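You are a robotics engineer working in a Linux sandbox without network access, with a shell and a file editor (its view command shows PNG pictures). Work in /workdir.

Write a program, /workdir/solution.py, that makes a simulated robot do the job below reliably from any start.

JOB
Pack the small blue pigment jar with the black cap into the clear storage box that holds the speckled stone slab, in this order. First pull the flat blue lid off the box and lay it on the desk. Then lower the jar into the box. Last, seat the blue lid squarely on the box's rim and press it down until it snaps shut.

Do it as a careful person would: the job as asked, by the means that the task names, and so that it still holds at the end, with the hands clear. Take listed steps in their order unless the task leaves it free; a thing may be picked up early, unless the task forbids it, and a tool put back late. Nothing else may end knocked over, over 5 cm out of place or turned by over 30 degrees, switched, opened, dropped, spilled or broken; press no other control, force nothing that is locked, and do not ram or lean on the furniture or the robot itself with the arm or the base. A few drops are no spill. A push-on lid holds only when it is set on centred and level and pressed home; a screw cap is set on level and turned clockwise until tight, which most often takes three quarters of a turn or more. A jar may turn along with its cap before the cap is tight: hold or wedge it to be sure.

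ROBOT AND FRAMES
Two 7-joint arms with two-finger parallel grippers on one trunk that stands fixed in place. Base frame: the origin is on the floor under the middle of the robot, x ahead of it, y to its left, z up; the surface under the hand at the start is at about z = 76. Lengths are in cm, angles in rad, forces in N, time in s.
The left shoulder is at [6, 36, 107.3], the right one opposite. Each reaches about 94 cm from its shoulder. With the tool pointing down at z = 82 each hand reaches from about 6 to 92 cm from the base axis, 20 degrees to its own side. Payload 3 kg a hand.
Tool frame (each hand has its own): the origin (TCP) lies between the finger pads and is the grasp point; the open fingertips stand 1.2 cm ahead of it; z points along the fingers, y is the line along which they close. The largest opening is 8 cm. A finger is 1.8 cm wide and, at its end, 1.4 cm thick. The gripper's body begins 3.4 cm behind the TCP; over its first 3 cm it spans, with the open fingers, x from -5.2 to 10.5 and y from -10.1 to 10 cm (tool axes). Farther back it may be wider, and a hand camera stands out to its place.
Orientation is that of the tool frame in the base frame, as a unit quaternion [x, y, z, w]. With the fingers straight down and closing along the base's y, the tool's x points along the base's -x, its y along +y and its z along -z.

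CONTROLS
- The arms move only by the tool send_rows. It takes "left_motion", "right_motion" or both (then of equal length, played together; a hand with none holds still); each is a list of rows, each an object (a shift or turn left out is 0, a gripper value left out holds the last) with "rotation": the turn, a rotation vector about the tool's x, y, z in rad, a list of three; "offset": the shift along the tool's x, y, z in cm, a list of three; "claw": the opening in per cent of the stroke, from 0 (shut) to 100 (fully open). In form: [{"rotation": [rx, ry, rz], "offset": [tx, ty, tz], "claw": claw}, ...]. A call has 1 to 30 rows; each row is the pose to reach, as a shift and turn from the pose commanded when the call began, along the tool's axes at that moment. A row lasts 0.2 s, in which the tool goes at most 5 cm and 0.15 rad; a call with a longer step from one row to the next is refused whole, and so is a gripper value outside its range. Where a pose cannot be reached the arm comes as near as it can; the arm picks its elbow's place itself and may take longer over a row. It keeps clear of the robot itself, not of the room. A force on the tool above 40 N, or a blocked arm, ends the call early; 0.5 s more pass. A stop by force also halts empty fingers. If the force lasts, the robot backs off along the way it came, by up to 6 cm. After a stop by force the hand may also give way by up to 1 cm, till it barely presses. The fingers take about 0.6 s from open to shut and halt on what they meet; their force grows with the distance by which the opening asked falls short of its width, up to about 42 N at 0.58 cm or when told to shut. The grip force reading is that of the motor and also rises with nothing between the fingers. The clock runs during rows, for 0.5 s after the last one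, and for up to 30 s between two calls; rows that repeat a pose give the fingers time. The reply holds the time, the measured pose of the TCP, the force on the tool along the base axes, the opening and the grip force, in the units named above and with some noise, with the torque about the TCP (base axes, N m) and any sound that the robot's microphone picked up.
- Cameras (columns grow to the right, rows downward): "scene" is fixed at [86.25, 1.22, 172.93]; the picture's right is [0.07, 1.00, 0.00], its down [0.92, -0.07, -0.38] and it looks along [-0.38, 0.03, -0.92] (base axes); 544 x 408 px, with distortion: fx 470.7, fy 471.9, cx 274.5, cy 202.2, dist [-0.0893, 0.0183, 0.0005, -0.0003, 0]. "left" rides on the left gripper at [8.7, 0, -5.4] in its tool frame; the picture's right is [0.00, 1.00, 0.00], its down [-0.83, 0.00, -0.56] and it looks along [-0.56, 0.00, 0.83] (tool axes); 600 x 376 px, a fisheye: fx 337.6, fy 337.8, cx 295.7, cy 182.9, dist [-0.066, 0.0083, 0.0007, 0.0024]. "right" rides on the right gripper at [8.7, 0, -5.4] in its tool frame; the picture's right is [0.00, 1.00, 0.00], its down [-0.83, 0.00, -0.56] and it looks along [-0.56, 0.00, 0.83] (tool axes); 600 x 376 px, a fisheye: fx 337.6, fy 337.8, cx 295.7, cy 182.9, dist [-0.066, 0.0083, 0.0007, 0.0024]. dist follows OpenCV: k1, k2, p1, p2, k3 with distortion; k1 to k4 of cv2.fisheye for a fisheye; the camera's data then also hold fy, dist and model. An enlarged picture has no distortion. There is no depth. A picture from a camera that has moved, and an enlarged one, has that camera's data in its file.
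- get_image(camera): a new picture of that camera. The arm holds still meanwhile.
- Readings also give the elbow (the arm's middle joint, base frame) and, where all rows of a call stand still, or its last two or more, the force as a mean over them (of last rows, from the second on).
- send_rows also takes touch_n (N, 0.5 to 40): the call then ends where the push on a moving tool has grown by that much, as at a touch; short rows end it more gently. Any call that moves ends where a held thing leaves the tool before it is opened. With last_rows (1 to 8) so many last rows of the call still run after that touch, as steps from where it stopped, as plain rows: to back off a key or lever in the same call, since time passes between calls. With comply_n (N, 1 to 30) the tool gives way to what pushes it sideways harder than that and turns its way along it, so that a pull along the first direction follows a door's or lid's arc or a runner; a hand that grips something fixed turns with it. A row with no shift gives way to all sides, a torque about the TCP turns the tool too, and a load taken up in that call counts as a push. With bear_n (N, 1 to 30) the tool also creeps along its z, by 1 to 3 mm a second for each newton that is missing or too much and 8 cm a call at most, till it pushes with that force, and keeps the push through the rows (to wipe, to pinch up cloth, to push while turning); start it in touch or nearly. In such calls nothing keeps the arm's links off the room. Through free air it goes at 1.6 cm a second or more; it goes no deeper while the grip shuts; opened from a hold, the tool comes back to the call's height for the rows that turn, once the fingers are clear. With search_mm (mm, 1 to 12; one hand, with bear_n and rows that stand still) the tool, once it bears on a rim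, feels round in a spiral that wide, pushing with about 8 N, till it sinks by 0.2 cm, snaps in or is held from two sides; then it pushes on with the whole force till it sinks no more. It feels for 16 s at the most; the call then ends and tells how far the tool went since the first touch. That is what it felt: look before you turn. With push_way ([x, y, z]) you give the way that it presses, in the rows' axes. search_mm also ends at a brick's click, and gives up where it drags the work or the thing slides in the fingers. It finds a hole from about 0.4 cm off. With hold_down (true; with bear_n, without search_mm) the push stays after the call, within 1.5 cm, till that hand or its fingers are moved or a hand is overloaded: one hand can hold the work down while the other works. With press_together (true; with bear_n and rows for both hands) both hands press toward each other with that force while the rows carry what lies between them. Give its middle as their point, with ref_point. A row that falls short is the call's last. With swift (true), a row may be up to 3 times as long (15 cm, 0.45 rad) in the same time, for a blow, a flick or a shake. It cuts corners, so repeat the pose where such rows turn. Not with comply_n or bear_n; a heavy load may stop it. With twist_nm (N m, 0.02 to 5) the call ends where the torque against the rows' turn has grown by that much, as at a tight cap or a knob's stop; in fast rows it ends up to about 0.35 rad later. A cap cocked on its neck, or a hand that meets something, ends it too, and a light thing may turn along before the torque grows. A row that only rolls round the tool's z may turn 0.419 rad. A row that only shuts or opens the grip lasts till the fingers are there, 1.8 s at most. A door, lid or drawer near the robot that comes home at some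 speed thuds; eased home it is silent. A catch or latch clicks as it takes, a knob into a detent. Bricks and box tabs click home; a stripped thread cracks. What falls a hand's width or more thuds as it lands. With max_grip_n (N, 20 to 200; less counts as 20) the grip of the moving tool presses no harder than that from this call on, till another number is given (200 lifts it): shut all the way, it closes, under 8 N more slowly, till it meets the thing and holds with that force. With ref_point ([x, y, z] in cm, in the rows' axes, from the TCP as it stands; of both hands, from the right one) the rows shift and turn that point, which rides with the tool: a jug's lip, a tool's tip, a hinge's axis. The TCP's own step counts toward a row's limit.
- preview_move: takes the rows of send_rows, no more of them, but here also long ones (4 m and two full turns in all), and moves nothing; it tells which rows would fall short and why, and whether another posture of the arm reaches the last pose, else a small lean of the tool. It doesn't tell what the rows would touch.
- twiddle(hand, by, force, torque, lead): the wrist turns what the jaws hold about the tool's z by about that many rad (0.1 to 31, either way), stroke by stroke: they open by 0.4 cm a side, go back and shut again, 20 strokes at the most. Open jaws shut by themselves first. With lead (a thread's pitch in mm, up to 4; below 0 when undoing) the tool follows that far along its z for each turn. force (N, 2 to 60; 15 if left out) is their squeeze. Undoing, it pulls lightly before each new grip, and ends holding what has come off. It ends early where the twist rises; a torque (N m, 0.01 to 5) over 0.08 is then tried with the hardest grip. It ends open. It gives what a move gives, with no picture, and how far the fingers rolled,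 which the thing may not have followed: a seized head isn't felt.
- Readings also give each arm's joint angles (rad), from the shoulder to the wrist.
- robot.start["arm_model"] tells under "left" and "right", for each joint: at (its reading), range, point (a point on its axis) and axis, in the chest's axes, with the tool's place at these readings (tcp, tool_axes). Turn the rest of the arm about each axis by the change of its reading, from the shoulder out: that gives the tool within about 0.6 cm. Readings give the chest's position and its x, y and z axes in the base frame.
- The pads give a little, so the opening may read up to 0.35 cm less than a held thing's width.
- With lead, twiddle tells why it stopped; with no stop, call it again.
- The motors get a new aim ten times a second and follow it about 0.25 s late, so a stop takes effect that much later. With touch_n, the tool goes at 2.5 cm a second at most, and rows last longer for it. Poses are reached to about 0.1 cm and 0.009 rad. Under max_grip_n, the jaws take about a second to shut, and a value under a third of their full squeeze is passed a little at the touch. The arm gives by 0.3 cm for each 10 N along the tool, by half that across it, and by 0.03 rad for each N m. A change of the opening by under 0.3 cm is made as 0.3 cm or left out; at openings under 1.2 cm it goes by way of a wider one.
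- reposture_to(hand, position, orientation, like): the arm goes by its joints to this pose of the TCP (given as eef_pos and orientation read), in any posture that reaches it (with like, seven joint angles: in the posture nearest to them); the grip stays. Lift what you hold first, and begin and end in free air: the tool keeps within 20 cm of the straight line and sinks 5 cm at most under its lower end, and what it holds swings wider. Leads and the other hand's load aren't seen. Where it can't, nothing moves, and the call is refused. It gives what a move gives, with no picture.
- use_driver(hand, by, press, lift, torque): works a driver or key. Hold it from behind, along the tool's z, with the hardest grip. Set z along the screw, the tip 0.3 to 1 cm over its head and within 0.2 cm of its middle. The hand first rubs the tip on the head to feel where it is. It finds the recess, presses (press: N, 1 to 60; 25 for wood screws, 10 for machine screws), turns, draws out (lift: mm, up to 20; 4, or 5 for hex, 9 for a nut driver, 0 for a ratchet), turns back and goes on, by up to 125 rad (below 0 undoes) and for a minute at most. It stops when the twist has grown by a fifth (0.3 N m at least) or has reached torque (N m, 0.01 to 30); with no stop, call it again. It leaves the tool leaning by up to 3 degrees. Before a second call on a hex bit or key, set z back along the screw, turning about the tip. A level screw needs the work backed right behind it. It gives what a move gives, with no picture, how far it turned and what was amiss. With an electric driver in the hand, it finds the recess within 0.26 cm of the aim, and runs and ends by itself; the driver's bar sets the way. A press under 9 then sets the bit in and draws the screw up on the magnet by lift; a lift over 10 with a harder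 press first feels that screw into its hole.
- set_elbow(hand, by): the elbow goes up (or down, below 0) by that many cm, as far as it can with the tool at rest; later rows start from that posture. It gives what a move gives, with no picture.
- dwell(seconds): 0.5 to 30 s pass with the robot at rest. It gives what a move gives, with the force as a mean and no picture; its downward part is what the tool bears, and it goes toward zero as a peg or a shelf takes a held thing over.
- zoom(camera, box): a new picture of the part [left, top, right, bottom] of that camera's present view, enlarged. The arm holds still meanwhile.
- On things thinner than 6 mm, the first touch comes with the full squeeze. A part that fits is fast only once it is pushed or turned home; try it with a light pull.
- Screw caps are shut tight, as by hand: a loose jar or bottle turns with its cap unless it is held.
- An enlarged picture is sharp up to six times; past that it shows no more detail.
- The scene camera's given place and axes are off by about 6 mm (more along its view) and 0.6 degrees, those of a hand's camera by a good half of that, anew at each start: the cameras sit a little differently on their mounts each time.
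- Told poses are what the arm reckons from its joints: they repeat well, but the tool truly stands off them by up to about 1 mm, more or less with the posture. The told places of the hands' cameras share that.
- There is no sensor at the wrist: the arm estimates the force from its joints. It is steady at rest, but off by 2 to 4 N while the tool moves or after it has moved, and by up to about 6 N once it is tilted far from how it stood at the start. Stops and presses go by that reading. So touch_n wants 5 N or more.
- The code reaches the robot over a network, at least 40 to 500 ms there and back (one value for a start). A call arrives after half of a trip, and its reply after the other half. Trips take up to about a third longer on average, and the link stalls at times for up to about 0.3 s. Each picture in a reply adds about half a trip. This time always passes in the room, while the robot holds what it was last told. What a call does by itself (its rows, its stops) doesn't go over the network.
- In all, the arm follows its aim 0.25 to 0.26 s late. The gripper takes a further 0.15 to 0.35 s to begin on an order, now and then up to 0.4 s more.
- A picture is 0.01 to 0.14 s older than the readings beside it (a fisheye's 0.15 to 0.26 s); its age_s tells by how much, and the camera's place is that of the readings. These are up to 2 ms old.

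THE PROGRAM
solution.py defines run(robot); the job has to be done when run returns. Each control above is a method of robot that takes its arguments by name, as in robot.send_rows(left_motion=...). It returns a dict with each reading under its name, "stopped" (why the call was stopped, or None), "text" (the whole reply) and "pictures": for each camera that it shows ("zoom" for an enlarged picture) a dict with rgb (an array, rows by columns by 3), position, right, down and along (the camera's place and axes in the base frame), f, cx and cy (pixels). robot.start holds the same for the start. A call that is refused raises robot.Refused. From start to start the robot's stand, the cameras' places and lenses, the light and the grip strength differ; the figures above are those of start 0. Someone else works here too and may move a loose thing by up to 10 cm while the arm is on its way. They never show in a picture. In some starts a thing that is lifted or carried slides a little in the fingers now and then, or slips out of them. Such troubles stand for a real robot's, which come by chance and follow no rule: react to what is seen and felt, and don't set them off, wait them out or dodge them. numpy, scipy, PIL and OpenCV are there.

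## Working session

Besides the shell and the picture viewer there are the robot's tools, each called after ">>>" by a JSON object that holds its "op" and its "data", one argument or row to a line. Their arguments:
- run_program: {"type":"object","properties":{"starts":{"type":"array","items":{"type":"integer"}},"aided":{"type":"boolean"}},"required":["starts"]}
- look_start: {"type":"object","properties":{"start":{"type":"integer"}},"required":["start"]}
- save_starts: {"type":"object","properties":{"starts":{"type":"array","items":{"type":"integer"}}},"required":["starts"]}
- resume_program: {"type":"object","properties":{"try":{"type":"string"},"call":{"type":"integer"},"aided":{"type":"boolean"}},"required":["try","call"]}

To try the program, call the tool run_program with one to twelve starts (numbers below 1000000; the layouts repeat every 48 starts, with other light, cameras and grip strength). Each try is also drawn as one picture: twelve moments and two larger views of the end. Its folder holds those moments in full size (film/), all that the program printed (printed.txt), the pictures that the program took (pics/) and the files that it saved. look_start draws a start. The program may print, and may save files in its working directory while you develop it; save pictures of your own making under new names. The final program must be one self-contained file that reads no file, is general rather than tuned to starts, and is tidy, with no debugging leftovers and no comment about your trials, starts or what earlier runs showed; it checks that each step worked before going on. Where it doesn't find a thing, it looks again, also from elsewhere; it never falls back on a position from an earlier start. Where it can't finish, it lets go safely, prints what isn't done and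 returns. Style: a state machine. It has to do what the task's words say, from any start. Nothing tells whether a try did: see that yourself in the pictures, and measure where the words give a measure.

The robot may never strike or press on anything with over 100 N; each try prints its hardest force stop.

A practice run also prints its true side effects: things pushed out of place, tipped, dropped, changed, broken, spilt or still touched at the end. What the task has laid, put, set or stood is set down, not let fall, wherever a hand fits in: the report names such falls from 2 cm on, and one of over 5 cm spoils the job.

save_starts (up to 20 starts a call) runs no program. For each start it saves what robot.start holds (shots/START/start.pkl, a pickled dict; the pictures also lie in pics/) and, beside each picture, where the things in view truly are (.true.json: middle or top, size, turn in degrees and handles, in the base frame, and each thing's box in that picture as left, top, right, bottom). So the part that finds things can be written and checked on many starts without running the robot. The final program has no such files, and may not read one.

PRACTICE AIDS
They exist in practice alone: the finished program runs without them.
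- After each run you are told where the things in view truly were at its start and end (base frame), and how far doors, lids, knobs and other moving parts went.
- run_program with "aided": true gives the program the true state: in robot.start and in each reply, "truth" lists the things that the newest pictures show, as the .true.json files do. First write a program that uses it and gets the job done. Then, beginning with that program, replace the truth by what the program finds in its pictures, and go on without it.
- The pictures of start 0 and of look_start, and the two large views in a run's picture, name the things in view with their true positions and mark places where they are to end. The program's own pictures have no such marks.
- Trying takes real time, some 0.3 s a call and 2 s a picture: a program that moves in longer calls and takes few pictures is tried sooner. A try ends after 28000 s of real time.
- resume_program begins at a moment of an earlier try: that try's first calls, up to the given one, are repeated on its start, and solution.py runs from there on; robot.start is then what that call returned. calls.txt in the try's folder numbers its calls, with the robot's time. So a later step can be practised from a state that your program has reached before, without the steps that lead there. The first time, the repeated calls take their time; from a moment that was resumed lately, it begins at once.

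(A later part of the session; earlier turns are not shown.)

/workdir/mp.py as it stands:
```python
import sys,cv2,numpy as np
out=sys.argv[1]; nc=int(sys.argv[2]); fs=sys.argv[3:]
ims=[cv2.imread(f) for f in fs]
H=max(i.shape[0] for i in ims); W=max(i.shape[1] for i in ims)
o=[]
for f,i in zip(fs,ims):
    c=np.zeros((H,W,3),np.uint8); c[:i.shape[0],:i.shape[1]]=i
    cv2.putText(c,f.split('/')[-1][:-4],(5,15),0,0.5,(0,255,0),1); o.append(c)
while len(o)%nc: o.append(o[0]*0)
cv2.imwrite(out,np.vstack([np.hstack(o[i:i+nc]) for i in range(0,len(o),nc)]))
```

>>> {"op": "run_program", "data": {
  "starts": [0,1,2,3],
  "aided": true
}}

```text
start 0: the program ran to its end; ended at 124 s after 93 calls; force stops 1, the hardest at 65 N; side effects: none; picture: runs/018_start0/film.png
truly, at the start (base frame, cm): clear storage box middle [65.0, 0.0, 81.6], turned -90.0 degrees; lapis jar middle [68.0, 25.0, 79.7], turned -90.0 degrees; storage box lid middle [65.0, 0.0, 87.9], turned -90.0 degrees; ink slab middle [65.0, 0.0, 77.0], turned 0.0 degrees
truly, at the end (base frame, cm): clear storage box middle [65.2, 0.0, 81.6], turned -90.0 degrees; lapis jar middle [65.2, -0.1, 81.3], turned -91.0 degrees; storage box lid middle [65.2, 0.0, 87.9], turned -90.0 degrees; ink slab middle [65.1, 0.0, 77.0], turned 0.0 degrees; padded envelope middle [83.4, -22.0, 76.4], turned -87.0 degrees; price list middle [83.2, 30.0, 76.0], its own corners [[77.7, 37.3, 76.0], [78.2, 22.3, 76.0], [88.7, 22.7, 76.0], [88.2, 37.7, 76.0]], 100% lying open; certificate middle [83.2, 13.0, 76.0], turned -92.0 degrees; leaflet middle [83.2, -4.0, 76.0], its own corners [[78.0, 3.5, 76.0], [77.9, -11.5, 76.0], [88.4, -11.5, 76.0], [88.4, 3.5, 76.0]], 100% lying open;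 letter scale switch middle [92.1, 28.3, 79.3], slid to 0.0 (shut 0.0, open 1.4); tare key middle [92.3, 16.5, 78.9], slid to -0.0 (shut 0.0, open 0.3); ink pad middle [83.0, -37.0, 76.7], turned -90.0 degrees; blunt pencil middle [78.5, 49.8, 76.4], turned 1.0 degrees; adder plus key middle [93.9, 37.5, 79.5], slid to -0.0 (shut 0.0, open 0.3); blunt pencil middle [80.5, 49.8, 76.4], turned 1.0 degrees; adder equals key middle [93.9, 40.5, 79.5], slid to -0.0 (shut 0.0, open 0.3); blunt pencil middle [82.5, 49.8, 76.4], turned 0.0 degrees
truly, parts that move: tare key slides from 0 (shut) to 3 (open) mm: -0 at the start, -0 to -0 on the way, -0 at the end; letter scale switch slides from 0 (shut) to 14 (open) mm: 0 at the start, 0 to 0 on the way, 0 at the end; desk stamp drawer slides from 0 (shut) to 360 (open) mm: 0 at the start, 0 to 0 on the way, 0 at the end; seal embosser lever turns from 0 (shut) to 20 (open) degrees: -0 at the start, -0 to -0 on the way, -0 at the end; adder plus key slides from 0 (shut) to 3 (open) mm: -0 at the start, -0 to -0 on the way, -0 at the end; hole punch lever turns from 0 (shut) to 20 (open) degrees: -0 at the start, -0 to -0 on the way, -0 at the end; adder equals key slides from 0 (shut) to 3 (open) mm: -0 at the start, -0 to -0 on the way, -0 at the end; adder minus key slides from 0 (shut) to 3 (open) mm: -0 at the start, -0 to -0 on the way, -0 at the end
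  view0  blunt pencil[80.5,49.8,76.4] y1.0 t0
  prepry  rubber stamp[87.0,-48.0,79.7] y-90.0 t0
  prepry  rubber stamp[81.0,-48.0,79.7] y-90.0 t0 rubber stamp[87.0,-48.0,79.7] y-90.0 t0
  near  rubber stamp[81.0,-48.0,79.7] y-90.0 t0
pry push 0.9 N 16.4 i 4 ['heard: pop'] Fr [ -3.2 -16.4  -4.6]
  pried  L[65.1,0.0,88.1] y-90.0 t0
  offup  L[65.2,0.0,89.8] y-90.0 t0
  offover  L[64.7,-30.7,89.9] y-90.0 t1 rubber stamp[87.0,-48.0,79.7] y-90.0 t0
off squeeze [13.8 13.6 14.1 14.4] Lerr [-0.03  0.02 -0.1 ]
  viewdesk  rubber stamp[81.0,-48.0,79.7] y-90.0 t0 L[64.6,-30.7,76.7] y-90.0 t0 rubber stamp[87.0,-48.0,79.7] y-90.0 t0 blunt pencil[78.5,49.8,76.4] y1.0 t0
lay err [0. 0. 0.]
  jar0  rubber stamp[81.0,-48.0,79.7] y-90.0 t0 rubber stamp[87.0,-48.0,79.7] y-90.0 t0
  viewopen  rubber stamp[81.0,-48.0,79.7] y-90.0 t0
  jar10  blunt pencil[80.5,49.8,76.4] y1.0 t0 blunt pencil[82.5,49.8,76.4] y0.0 t0
  jar3  blunt pencil[78.5,49.8,76.4] y1.0 t0 blunt pencil[80.5,49.8,76.4] y1.0 t0 blunt pencil[82.5,49.8,76.4] y0.0 t0
  jarat  blunt pencil[78.5,49.8,76.4] y1.0 t0 blunt pencil[80.5,49.8,76.4] y1.0 t0 blunt pencil[82.5,49.8,76.4] y0.0 t0
  jarup  J[68.0,25.0,93.3] y-90.0 t0 blunt pencil[78.5,49.8,76.4] y1.0 t0 blunt pencil[80.5,49.8,76.4] y1.0 t0 blunt pencil[82.5,49.8,76.4] y0.0 t0
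  jarover  J[65.2,-0.1,93.2] y-90.0 t0
jar gaps [5.21, 5.21, 5.21, 5.21] z 84.07 True
  jarin  J[65.1,-0.1,81.3] y-90.0 t0
  viewdesk2  rubber stamp[87.0,-48.0,79.7] y-90.0 t0
  onpre  rubber stamp[81.0,-48.0,79.7] y-90.0 t0 rubber stamp[87.0,-48.0,79.7] y-90.0 t0
   STOP stopped in row 2 (left hand): the force on the tool passed its limit at 65 N (the readings are from after the stop); the commanded pose is now the measured one
  onup  L[64.8,-30.8,89.8] y-90.0 t0 rubber stamp[81.0,-48.0,79.7] y-90.0 t0 rubber stamp[87.0,-48.0,79.7] y-90.0 t0
  onover  L[65.4,0.0,89.8] y-90.0 t1 rubber stamp[81.0,-48.0,79.7] y-90.0 t0
on squeeze [17.  14.8 15.2 13.8] Lerr [-0.02  0.   -0.23]
  view2  B[65.2,0.0,81.6] y-90.0 t0 L[65.2,0.0,88.1] y-90.0 t0 blunt pencil[78.5,49.8,76.4] y1.0 t0 blunt pencil[80.5,49.8,76.4] y1.0 t0 blunt pencil[82.5,49.8,76.4] y0.0 t0
seat err [0. 0. 0.] 88.1 slab [-0.1  0. ]
press 1.3 ['heard: snap'] [-6.2 -3.1 22.1]
  end  L[65.2,0.0,87.9] y-90.0 t0 blunt pencil[78.5,49.8,76.4] y1.0 t0 blunt pencil[80.5,49.8,76.4] y1.0 t0 blunt pencil[82.5,49.8,76.4] y0.0 t0
t 123.8

start 1: the program ran to its end; ended at 125 s after 94 calls; force stops 0; side effects: none; picture: runs/018_start1/film.png
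truly, at the start (base frame, cm): clear storage box middle [60.0, 0.0, 81.6], turned -90.0 degrees; lapis jar middle [63.0, 25.0, 79.7], turned -90.0 degrees; storage box lid middle [60.0, 0.0, 87.9], turned -90.0 degrees; ink slab middle [60.0, 0.0, 77.0], turned 0.0 degrees; padded envelope middle [78.4, -22.0, 76.4], turned -87.0 degrees
truly, at the end (base frame, cm): clear storage box middle [60.2, -0.1, 81.6], turned -90.0 degrees; lapis jar middle [60.4, 1.2, 81.3], turned -84.0 degrees; storage box lid middle [60.2, -0.1, 87.9], turned -90.0 degrees; ink slab middle [60.1, -0.1, 77.0], turned 0.0 degrees; padded envelope middle [78.4, -22.0, 76.4], turned -87.0 degrees; price list middle [78.2, 30.0, 76.0], its own corners [[72.7, 37.3, 76.0], [73.2, 22.3, 76.0], [83.7, 22.7, 76.0], [83.2, 37.7, 76.0]], 100% lying open; certificate middle [78.2, 13.0, 76.0], turned -92.0 degrees; leaflet middle [78.2, -4.0, 76.0], its own corners [[73.0, 3.5, 76.0], [72.9, -11.5, 76.0], [83.4, -11.5, 76.0], [83.4, 3.5, 76.0]], 100% lying open; letter scale switch middle [87.1, 28.3, 79.3], slid to 0.0 (shut 0.0, open 1.4); tare key middle [87.3, 16.5, 78.9], slid to -0.0 (shut 0.0, open 0.3); ink pad middle [78.0, -37.0, 76.7], turned -90.0 degrees; blunt pencil middle [73.5, 49.8, 76.4], turned 1.0 degrees; adder plus key middle [88.9, 37.5, 79.5], slid to -0.0 (shut 0.0, open 0.3); blunt pencil middle [75.5, 49.8, 76.4], turned 1.0 degrees; adder equals key middle [88.9, 40.5, 79.5], slid to -0.0 (shut 0.0, open 0.3); seal embosser lever middle [99.0, -15.5, 88.5], turned to -0.0 degrees (shut 0.0, open 20.0)
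truly, parts that move: tare key slides from 0 (shut) to 3 (open) mm: -0 at the start, -0 to -0 on the way, -0 at the end; letter scale switch slides from 0 (shut) to 14 (open) mm: 0 at the start, 0 to 0 on the way, 0 at the end; desk stamp drawer slides from 0 (shut) to 360 (open) mm: 0 at the start, 0 to 0 on the way, 0 at the end; seal embosser lever turns from 0 (shut) to 20 (open) degrees: -0 at the start, -0 to -0 on the way, -0 at the end; adder plus key slides from 0 (shut) to 3 (open) mm: -0 at the start, -0 to -0 on the way, -0 at the end; hole punch lever turns from 0 (shut) to 20 (open) degrees: -0 at the start, -0 to -0 on the way, -0 at the end; adder equals key slides from 0 (shut) to 3 (open) mm: -0 at the start, -0 to -0 on the way, -0 at the end; adder minus key slides from 0 (shut) to 3 (open) mm: -0 at the start, -0 to -0 on the way, -0 at the end
  view0  blunt pencil[75.5,49.8,76.4] y1.0 t0
  prepry  rubber stamp[82.0,-48.0,79.7] y-90.0 t0
  prepry  rubber stamp[76.0,-48.0,79.7] y-90.0 t0 rubber stamp[82.0,-48.0,79.7] y-90.0 t0
  near  rubber stamp[76.0,-48.0,79.7] y-90.0 t0
pry push 0.9 N 14.7 i 5 ['heard: pop'] Fr [ -1.  -14.1  -1.4]
  pried  L[60.1,-0.1,88.1] y-90.0 t0
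  offup  L[60.1,-0.1,89.8] y-90.0 t0
  offover  L[59.7,-30.8,90.0] y-90.0 t1 rubber stamp[82.0,-48.0,79.7] y-90.0 t0
off squeeze [14.6 13.8 15.2 14.8] Lerr [-0.06 -0.04  0.02]
  viewdesk  rubber stamp[76.0,-48.0,79.7] y-90.0 t0 L[59.5,-30.8,76.7] y-90.0 t0 rubber stamp[82.0,-48.0,79.7] y-90.0 t0 blunt pencil[73.5,49.8,76.4] y1.0 t0
lay err [-0.1  0.   0. ]
  jar0  rubber stamp[76.0,-48.0,79.7] y-90.0 t0 rubber stamp[82.0,-48.0,79.7] y-90.0 t0
  viewopen  rubber stamp[76.0,-48.0,79.7] y-90.0 t0
  jar10  blunt pencil[75.5,49.8,76.4] y1.0 t0 blunt pencil[77.5,49.8,76.4] y0.0 t0
  jar3  J[65.3,30.8,79.8] y-87.0 t0 blunt pencil[73.5,49.8,76.4] y1.0 t0 blunt pencil[75.5,49.8,76.4] y1.0 t0 blunt pencil[77.5,49.8,76.4] y0.0 t0
  jarat  J[65.8,32.1,79.7] y-83.0 t0 blunt pencil[73.5,49.8,76.4] y1.0 t0 blunt pencil[75.5,49.8,76.4] y1.0 t0 blunt pencil[77.5,49.8,76.4] y0.0 t0
  jarup  J[65.4,32.1,93.2] y-84.0 t1 blunt pencil[73.5,49.8,76.4] y1.0 t0 blunt pencil[75.5,49.8,76.4] y1.0 t0 blunt pencil[77.5,49.8,76.4] y0.0 t0
  jarover  J[60.1,1.1,93.3] y-84.0 t1
jar gaps [4.95, 4.95, 4.95, 4.95] z 84.09 True
  jarin  J[60.3,1.2,81.3] y-84.0 t0
  viewdesk2  rubber stamp[82.0,-48.0,79.7] y-90.0 t0
  onpre  rubber stamp[76.0,-48.0,79.7] y-90.0 t0 rubber stamp[82.0,-48.0,79.7] y-90.0 t0
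  onup  L[59.7,-30.9,89.8] y-90.0 t1 rubber stamp[76.0,-48.0,79.7] y-90.0 t0 rubber stamp[82.0,-48.0,79.7] y-90.0 t0
  onover  L[60.3,-0.2,89.7] y-90.0 t0 rubber stamp[76.0,-48.0,79.7] y-90.0 t0
on squeeze [18.2 16.8 17.5 16. ] Lerr [ 0.12 -0.08 -0.03]
  view2  B[60.2,-0.1,81.6] y-90.0 t0 L[60.2,-0.1,88.1] y-90.0 t0 blunt pencil[73.5,49.8,76.4] y1.0 t0 blunt pencil[75.5,49.8,76.4] y1.0 t0
seat err [0. 0. 0.] 88.1 slab [-0.1  0. ]
press 1.3 ['heard: snap'] [-6.5 -7.  25.4]
  end  L[60.2,-0.1,87.9] y-90.0 t0 blunt pencil[73.5,49.8,76.4] y1.0 t0 blunt pencil[75.5,49.8,76.4] y1.0 t0
t 124.2

start 2: the program ran to its end; ended at 138 s after 94 calls; force stops 0; side effects: none; picture: runs/018_start2/film.png
truly, at the start (base frame, cm): clear storage box middle [55.0, 5.0, 81.6], turned -90.0 degrees; lapis jar middle [58.0, 30.0, 79.7], turned -90.0 degrees; storage box lid middle [55.0, 5.0, 87.9], turned -90.0 degrees; ink slab middle [55.0, 5.0, 77.0], turned 0.0 degrees; padded envelope middle [73.4, -17.0, 76.4], turned -87.0 degrees
truly, at the end (base frame, cm): clear storage box middle [55.2, 5.0, 81.6], turned -90.0 degrees; lapis jar middle [55.1, 5.1, 81.3], turned -90.0 degrees; storage box lid middle [55.2, 5.0, 87.9], turned -90.0 degrees; ink slab middle [55.1, 5.0, 77.0], turned 0.0 degrees; padded envelope middle [73.4, -17.0, 76.4], turned -87.0 degrees; price list middle [73.2, 35.0, 76.0], its own corners [[67.7, 42.3, 76.0], [68.2, 27.3, 76.0], [78.7, 27.7, 76.0], [78.2, 42.7, 76.0]], 100% lying open; certificate middle [73.2, 18.0, 76.0], turned -92.0 degrees; leaflet middle [73.2, 1.0, 76.0], its own corners [[68.0, 8.5, 76.0], [67.9, -6.5, 76.0], [78.4, -6.5, 76.0], [78.4, 8.5, 76.0]], 100% lying open; letter scale switch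 middle [82.1, 33.3, 79.3], slid to 0.0 (shut 0.0, open 1.4); tare key middle [82.3, 21.5, 78.9], slid to -0.0 (shut 0.0, open 0.3); ink pad middle [73.0, -32.0, 76.7], turned -90.0 degrees; blunt pencil middle [68.5, 54.8, 76.4], turned 1.0 degrees; adder plus key middle [84.0, 42.5, 79.5], slid to -0.0 (shut 0.0, open 0.3); blunt pencil middle [70.5, 54.8, 76.4], turned 1.0 degrees; adder equals key middle [84.0, 45.5, 79.5], slid to -0.0 (shut 0.0, open 0.3); seal embosser lever middle [94.0, -10.5, 88.5], turned to -0.0 degrees (shut 0.0, open 20.0)
truly, parts that move: tare key slides from 0 (shut) to 3 (open) mm: -0 at the start, -0 to -0 on the way, -0 at the end; letter scale switch slides from 0 (shut) to 14 (open) mm: 0 at the start, 0 to 0 on the way, 0 at the end; desk stamp drawer slides from 0 (shut) to 360 (open) mm: 0 at the start, 0 to 0 on the way, 0 at the end; seal embosser lever turns from 0 (shut) to 20 (open) degrees: -0 at the start, -0 to -0 on the way, -0 at the end; adder plus key slides from 0 (shut) to 3 (open) mm: -0 at the start, -0 to -0 on the way, -0 at the end; hole punch lever turns from 0 (shut) to 20 (open) degrees: -0 at the start, -0 to -0 on the way, -0 at the end; adder equals key slides from 0 (shut) to 3 (open) mm: -0 at the start, -0 to -0 on the way, -0 at the end; adder minus key slides from 0 (shut) to 3 (open) mm: -0 at the start, -0 to -0 on the way, -0 at the end
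  view0  blunt pencil[70.5,54.8,76.4] y1.0 t0
  prepry  rubber stamp[77.0,-43.0,79.7] y-90.0 t0
  prepry  rubber stamp[71.0,-43.0,79.7] y-90.0 t0 rubber stamp[77.0,-43.0,79.7] y-90.0 t0
  near  rubber stamp[71.0,-43.0,79.7] y-90.0 t0
pry push 0.9 N 17.4 i 5 ['heard: pop'] Fr [ -3.7 -18.7   0.4]
  pried  L[55.1,5.0,88.1] y-90.0 t0
  offup  L[55.1,4.9,89.8] y-90.0 t0
  offover  L[54.7,-25.6,89.8] y-90.0 t1 rubber stamp[77.0,-43.0,79.7] y-90.0 t0
off squeeze [16.4 15.8 15.  15.6] Lerr [-0.06  0.1  -0.1 ]
  viewdesk  rubber stamp[71.0,-43.0,79.7] y-90.0 t0 L[54.6,-25.7,76.7] y-90.0 t0 rubber stamp[77.0,-43.0,79.7] y-90.0 t0 blunt pencil[68.5,54.8,76.4] y1.0 t0
lay err [0. 0. 0.]
  jar0  rubber stamp[71.0,-43.0,79.7] y-90.0 t0 rubber stamp[77.0,-43.0,79.7] y-90.0 t0
  viewopen  rubber stamp[71.0,-43.0,79.7] y-90.0 t0
  jar10  blunt pencil[70.5,54.8,76.4] y1.0 t0 blunt pencil[72.5,54.8,76.4] y0.0 t0
  jar3  J[58.1,39.1,79.7] y-90.0 t0 blunt pencil[68.5,54.8,76.4] y1.0 t0 blunt pencil[70.5,54.8,76.4] y1.0 t0 blunt pencil[72.5,54.8,76.4] y0.0 t0
  jarat  blunt pencil[68.5,54.8,76.4] y1.0 t0 blunt pencil[70.5,54.8,76.4] y1.0 t0 blunt pencil[72.5,54.8,76.4] y0.0 t0
  jarup  J[58.1,39.2,93.1] y-89.0 t0 blunt pencil[68.5,54.8,76.4] y1.0 t0 blunt pencil[70.5,54.8,76.4] y1.0 t0 blunt pencil[72.5,54.8,76.4] y0.0 t0
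  jarover  J[55.1,4.9,93.1] y-90.0 t0
jar gaps [5.2, 5.2, 5.2, 5.2] z 84.18 True
  jarin  J[55.1,5.0,81.3] y-89.0 t0
  viewdesk2  rubber stamp[77.0,-43.0,79.7] y-90.0 t0
  onpre  rubber stamp[71.0,-43.0,79.7] y-90.0 t0 rubber stamp[77.0,-43.0,79.7] y-90.0 t0
  onup  L[54.7,-25.6,89.7] y-90.0 t1 rubber stamp[71.0,-43.0,79.7] y-90.0 t0 rubber stamp[77.0,-43.0,79.7] y-90.0 t0
  onover  L[55.2,5.0,89.8] y-90.0 t1 rubber stamp[71.0,-43.0,79.7] y-90.0 t0
on squeeze [16.  14.5 13.6 14.3] Lerr [ 0.05  0.15 -0.18]
  view2  B[55.2,5.0,81.6] y-90.0 t0 L[55.2,5.0,88.1] y-90.0 t0 blunt pencil[68.5,54.8,76.4] y1.0 t0 blunt pencil[70.5,54.8,76.4] y1.0 t0 blunt pencil[72.5,54.8,76.4] y0.0 t0
seat err [0. 0. 0.] 88.1 slab [-0.1  0. ]
press 1.3 ['heard: snap'] [-4.  -8.  23.3]
  end  L[55.2,5.0,87.9] y-90.0 t0 blunt pencil[68.5,54.8,76.4] y1.0 t0 blunt pencil[70.5,54.8,76.4] y1.0 t0
t 136.7

start 3: the program ran to its end; ended at 117 s after 93 calls; force stops 0; side effects: none; picture: runs/018_start3/film.png
truly, at the start (base frame, cm): clear storage box middle [65.0, 5.0, 81.6], turned -90.0 degrees; lapis jar middle [68.0, 30.0, 79.7], turned -90.0 degrees; storage box lid middle [65.0, 5.0, 87.9], turned -90.0 degrees; ink slab middle [65.0, 5.0, 77.0], turned 0.0 degrees
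truly, at the end (base frame, cm): clear storage box middle [65.1, 5.2, 81.6], turned -90.0 degrees; lapis jar middle [65.1, 5.2, 81.3], turned -90.0 degrees; storage box lid middle [65.1, 5.2, 87.9], turned -90.0 degrees; ink slab middle [65.1, 5.1, 77.0], turned 0.0 degrees; padded envelope middle [83.4, -17.0, 76.4], turned -87.0 degrees; price list middle [83.2, 35.0, 76.0], its own corners [[77.7, 42.3, 76.0], [78.2, 27.3, 76.0], [88.7, 27.7, 76.0], [88.2, 42.7, 76.0]], 100% lying open; certificate middle [83.2, 18.0, 76.0], turned -92.0 degrees; leaflet middle [83.2, 1.0, 76.0], its own corners [[77.9, 8.5, 76.0], [78.0, -6.5, 76.0], [88.5, -6.5, 76.0], [88.4, 8.5, 76.0]], 100% lying open; letter scale switch middle [92.1, 33.3, 79.3], slid to 0.0 (shut 0.0, open 1.4); tare key middle [92.3, 21.5, 78.9], slid to -0.0 (shut 0.0, open 0.3); ink pad middle [83.0, -32.0, 76.7], turned -90.0 degrees; blunt pencil middle [78.5, 54.8, 76.4], turned 1.0 degrees; adder plus key middle [93.9, 42.5, 79.5], slid to -0.0 (shut 0.0, open 0.3); blunt pencil middle [80.5, 54.8, 76.4], turned 1.0 degrees; adder equals key middle [93.9, 45.5, 79.5], slid to -0.0 (shut 0.0, open 0.3); blunt pencil middle [82.5, 54.8, 76.4], turned 0.0 degrees
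truly, parts that move: tare key slides from 0 (shut) to 3 (open) mm: -0 at the start, -0 to -0 on the way, -0 at the end; letter scale switch slides from 0 (shut) to 14 (open) mm: 0 at the start, 0 to 0 on the way, 0 at the end; desk stamp drawer slides from 0 (shut) to 360 (open) mm: 0 at the start, 0 to 0 on the way, 0 at the end; seal embosser lever turns from 0 (shut) to 20 (open) degrees: -0 at the start, -0 to -0 on the way, -0 at the end; adder plus key slides from 0 (shut) to 3 (open) mm: -0 at the start, -0 to -0 on the way, -0 at the end; hole punch lever turns from 0 (shut) to 20 (open) degrees: -0 at the start, -0 to -0 on the way, -0 at the end; adder equals key slides from 0 (shut) to 3 (open) mm: -0 at the start, -0 to -0 on the way, -0 at the end; adder minus key slides from 0 (shut) to 3 (open) mm: -0 at the start, -0 to -0 on the way, -0 at the end
  view0  blunt pencil[80.5,54.8,76.4] y1.0 t0
  prepry  rubber stamp[87.0,-43.0,79.7] y-90.0 t0
  prepry  rubber stamp[81.0,-43.0,79.7] y-90.0 t0 rubber stamp[87.0,-43.0,79.7] y-90.0 t0
  near  rubber stamp[81.0,-43.0,79.7] y-90.0 t0
pry push 0.9 N 14.5 i 4 ['heard: pop'] Fr [ -6.1 -14.5   1.2]
  pried  L[65.1,5.0,88.1] y-90.0 t0
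  offup  L[65.2,5.1,89.8] y-90.0 t0
  offover  L[64.7,-25.7,89.9] y-90.0 t1 rubber stamp[87.0,-43.0,79.7] y-90.0 t0
off squeeze [14.  11.  13.  12.8] Lerr [ 0.    0.07 -0.04]
  viewdesk  rubber stamp[81.0,-43.0,79.7] y-90.0 t0 L[64.6,-25.6,76.7] y-90.0 t0 rubber stamp[87.0,-43.0,79.7] y-90.0 t0 blunt pencil[78.5,54.8,76.4] y1.0 t0
lay err [0.  0.1 0. ]
  jar0  rubber stamp[81.0,-43.0,79.7] y-90.0 t0 rubber stamp[87.0,-43.0,79.7] y-90.0 t0
  viewopen  rubber stamp[81.0,-43.0,79.7] y-90.0 t0
  jar10  blunt pencil[80.5,54.8,76.4] y1.0 t0 blunt pencil[82.5,54.8,76.4] y0.0 t0
  jar3  blunt pencil[78.5,54.8,76.4] y1.0 t0 blunt pencil[80.5,54.8,76.4] y1.0 t0 blunt pencil[82.5,54.8,76.4] y0.0 t0
  jarat  blunt pencil[78.5,54.8,76.4] y1.0 t0 blunt pencil[80.5,54.8,76.4] y1.0 t0 blunt pencil[82.5,54.8,76.4] y0.0 t0
  jarup  J[67.9,30.0,93.2] y-90.0 t1 blunt pencil[78.5,54.8,76.4] y1.0 t0 blunt pencil[80.5,54.8,76.4] y1.0 t0 blunt pencil[82.5,54.8,76.4] y0.0 t0
  jarover  J[65.0,5.0,93.3] y-90.0 t0
jar gaps [5.2, 5.2, 5.2, 5.2] z 84.05 True
  jarin  J[65.1,5.1,81.3] y-90.0 t0
  viewdesk2  rubber stamp[87.0,-43.0,79.7] y-90.0 t0
  onpre  rubber stamp[81.0,-43.0,79.7] y-90.0 t0 rubber stamp[87.0,-43.0,79.7] y-90.0 t0
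  onup  B[65.1,5.2,81.6] y-90.0 t0 L[64.7,-25.6,89.8] y-91.0 t1 rubber stamp[81.0,-43.0,79.7] y-90.0 t0 rubber stamp[87.0,-43.0,79.7] y-90.0 t0
  onover  L[65.2,5.0,89.7] y-90.0 t0 rubber stamp[81.0,-43.0,79.7] y-90.0 t0
on squeeze [13.2 12.3 11.1 12.2] Lerr [ 0.11  0.12 -0.24]
  view2  L[65.2,5.0,88.1] y-90.0 t0 blunt pencil[78.5,54.8,76.4] y1.0 t0 blunt pencil[80.5,54.8,76.4] y1.0 t0 blunt pencil[82.5,54.8,76.4] y0.0 t0
seat err [ 0.1 -0.2  0. ] 88.1 slab [ 0.  -0.1]
press 1.3 ['heard: snap'] [-5.8 -3.3 22.5]
  end  L[65.1,5.2,87.9] y-90.0 t0 blunt pencil[78.5,54.8,76.4] y1.0 t0 blunt pencil[80.5,54.8,76.4] y1.0 t0 blunt pencil[82.5,54.8,76.4] y0.0 t0
t 116.9
```

```bash
cd /workdir; grep -n -i -B3 -A3 "65 N\|limit" runs/018_start0/calls.txt | cut -c1-260 | head -30; sed -n 62,75p runs/018_start0/calls.txt | cut -c1-200; ls runs/018_start0/pics/*.png | xargs -n1 basename | tr '\n' ' '
```

```text
62 82.7 s send_rows
63 82.9 s get_image
64 83.1 s get_image
65 83.4 s zoom
66 86.0 s send_rows
67 86.2 s get_image
68 86.5 s zoom
69 89.2 s send_rows
70 90.9 s send_rows
71 91.1 s get_image
72 92.4 s send_rows
73 94.5 s send_rows
74 98.2 s send_rows
75 98.4 s get_image
000_left.png 000_right.png 000_scene.png 002_right.png 003_zoom.png 004_left.png 008_right.png 009_left.png 012_right.png 019_right.png 023_right.png 028_right.png 029_zoom.png 033_right.png 037_right.png 040_right.png 048_right.png 049_zoom.png 050_left.png 052_right.png 053_zoom.png 056_left.png 058_left.png 061_left.png 065_left.png 068_right.png 069_left.png 076_left.png 077_right.png 078_zoom.png 081_right.png 082_zoom.png 085_right.png 091_right.png 094_right.png 101_right.png 102_zoom.png 112_right.png 113_zoom.png 
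```

View /workdir/runs/018_start0/film.png

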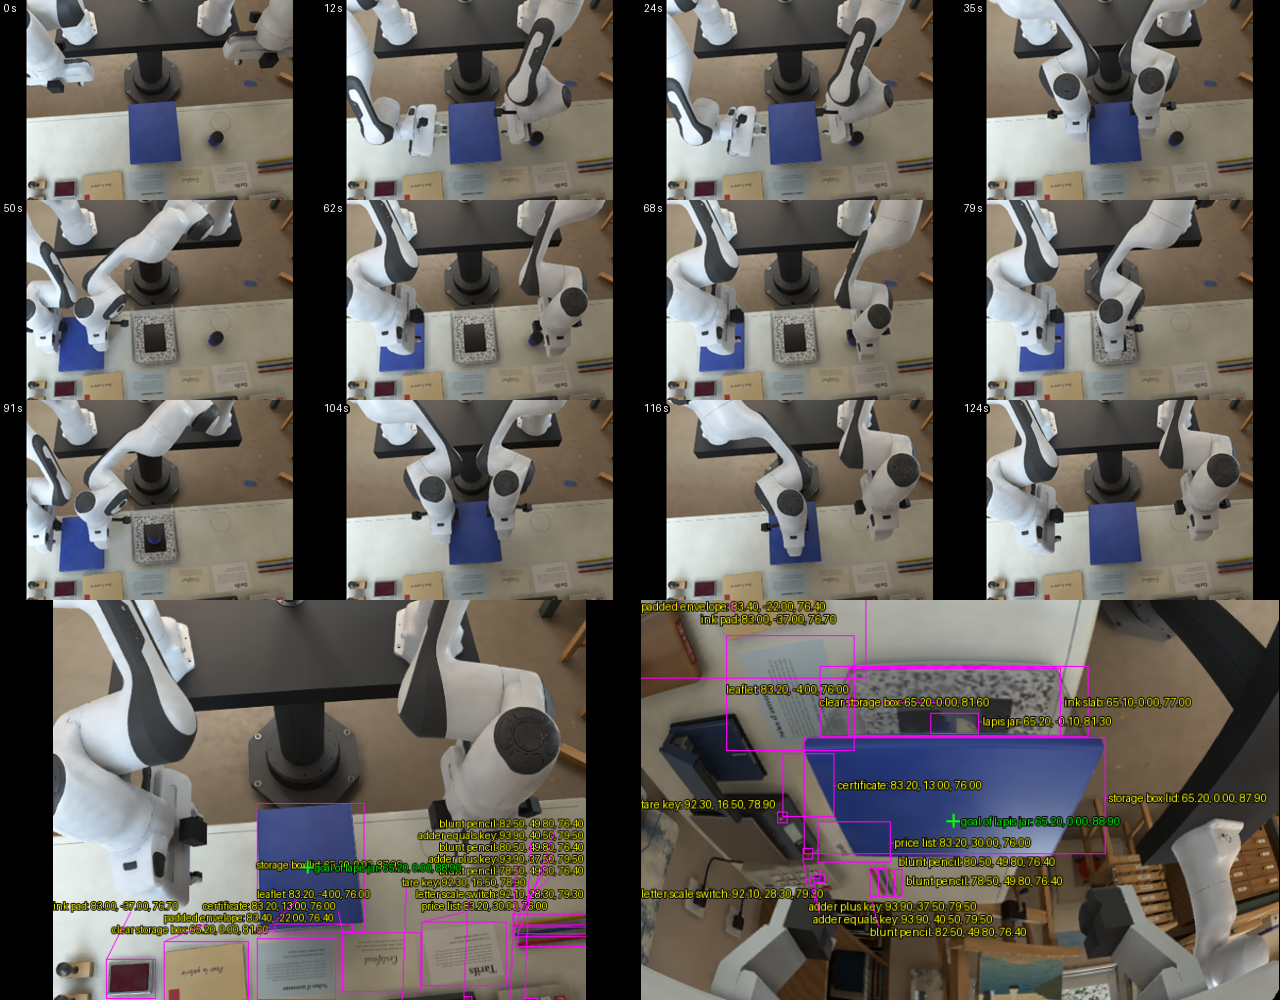

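```bash
cd /workdir; R=runs/018_start1/pics; ls $R/*.png | xargs -n1 basename | tr '\n' ' '; python - <<'EOF'
import glob,os
fs=sorted(glob.glob('runs/018_start1/pics/*.png'))
sel=[fs[i] for i in (3,6,7,8,12,13,14,15,17,18,20,21)]
os.system('python mp.py /tmp/m.png 3 '+' '.join(f for f in sel if 'zoom' not in f))
EOF
```

```text
000_left.png 000_right.png 000_scene.png 002_right.png 003_zoom.png 004_left.png 008_right.png 009_left.png 012_right.png 020_right.png 024_right.png 029_right.png 030_zoom.png 034_right.png 039_right.png 042_right.png 050_right.png 051_zoom.png 052_left.png 054_right.png 055_zoom.png 058_left.png 060_left.png 063_left.png 067_left.png 070_right.png 071_left.png 078_left.png 079_right.png 080_zoom.png 083_right.png 084_zoom.png 087_right.png 093_right.png 096_right.png 103_right.png 104_zoom.png 113_right.png 115_zoom.png 
```

View /tmp/m.png

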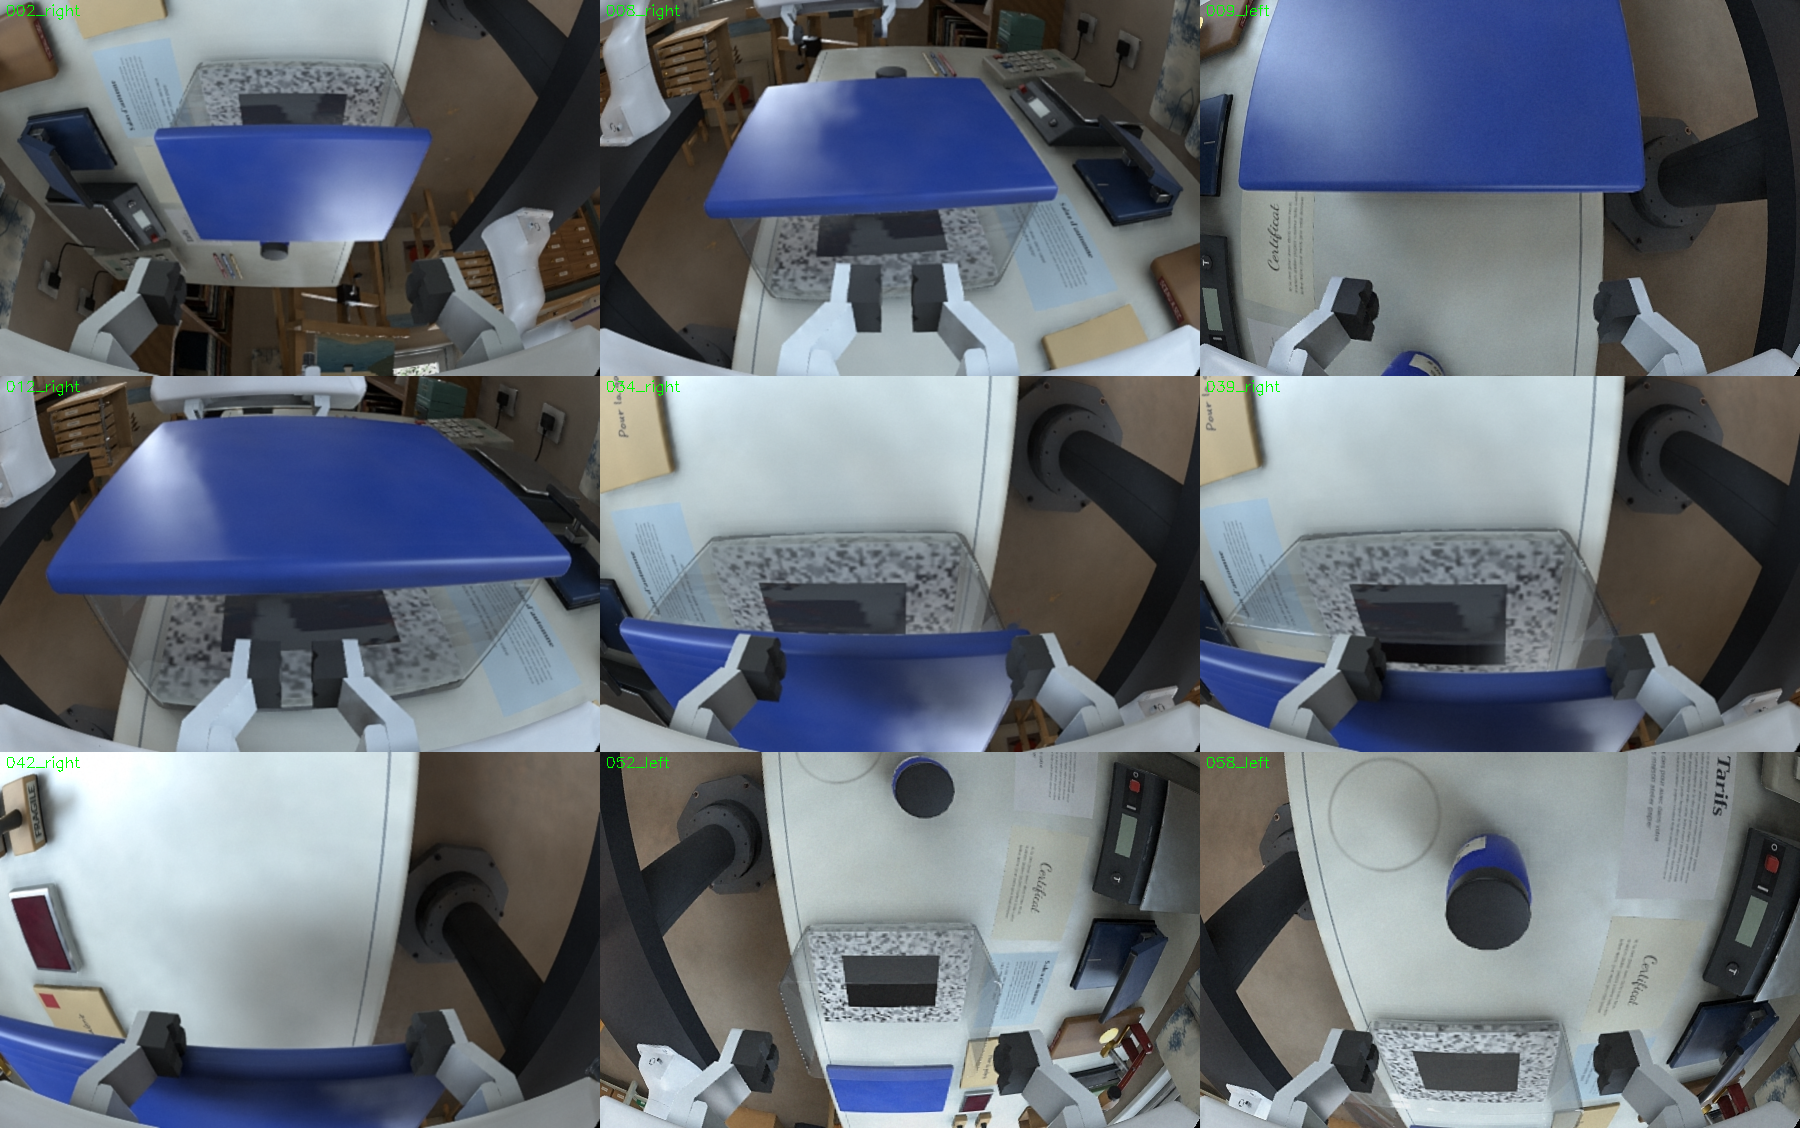

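```bash
cd /workdir; python - <<'EOF'
import glob,os
o=[]
for s in (1,2,3):
    z=sorted(glob.glob('runs/018_start%d/pics/*zoom.png'%s))
    o+=[z[0],z[2],z[4]]
os.system('python mp.py /tmp/m.png 3 '+' '.join(o))
import cv2
i=cv2.imread('/tmp/m.png'); cv2.imwrite('/tmp/m.png',cv2.resize(i,None,fx=0.8,fy=0.8,interpolation=cv2.INTER_AREA))
EOF
cat runs/018_start1/pics/003_zoom.json; echo; cat runs/018_start1/pics/002_right.json; ls runs/018_start1 runs/018_start1/pics | head -20
```

```text
{"position": [59.98, -27.27, 105.5], "right": [-1.0, -0.0012, -0.0007], "down": [-0.0013, 0.5837, 0.812], "along": [-0.0006, 0.812, -0.5837], "f": 558.2, "cx": 289.3, "cy": 282.8, "age_s": 0.203}
{"position": [60.01, -27.26, 105.51], "right": [-1.0, -0.0033, -0.0008], "down": [-0.0026, 0.5837, 0.8119], "along": [-0.0022, 0.8119, -0.5837], "f": 337.6, "cx": 295.7, "cy": 182.9, "fy": 337.8, "dist": [-0.066, 0.0083, 0.0007, 0.0024], "model": "fisheye", "age_s": 0.196}runs/018_start1:
calls.txt
film
film.png
pics
printed.txt
solution.py

runs/018_start1/pics:
000_left.json
000_left.png
000_right.json
000_right.png
000_scene.json
000_scene.png
002_right.json
002_right.png
003_zoom.json
003_zoom.png
004_left.json
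```

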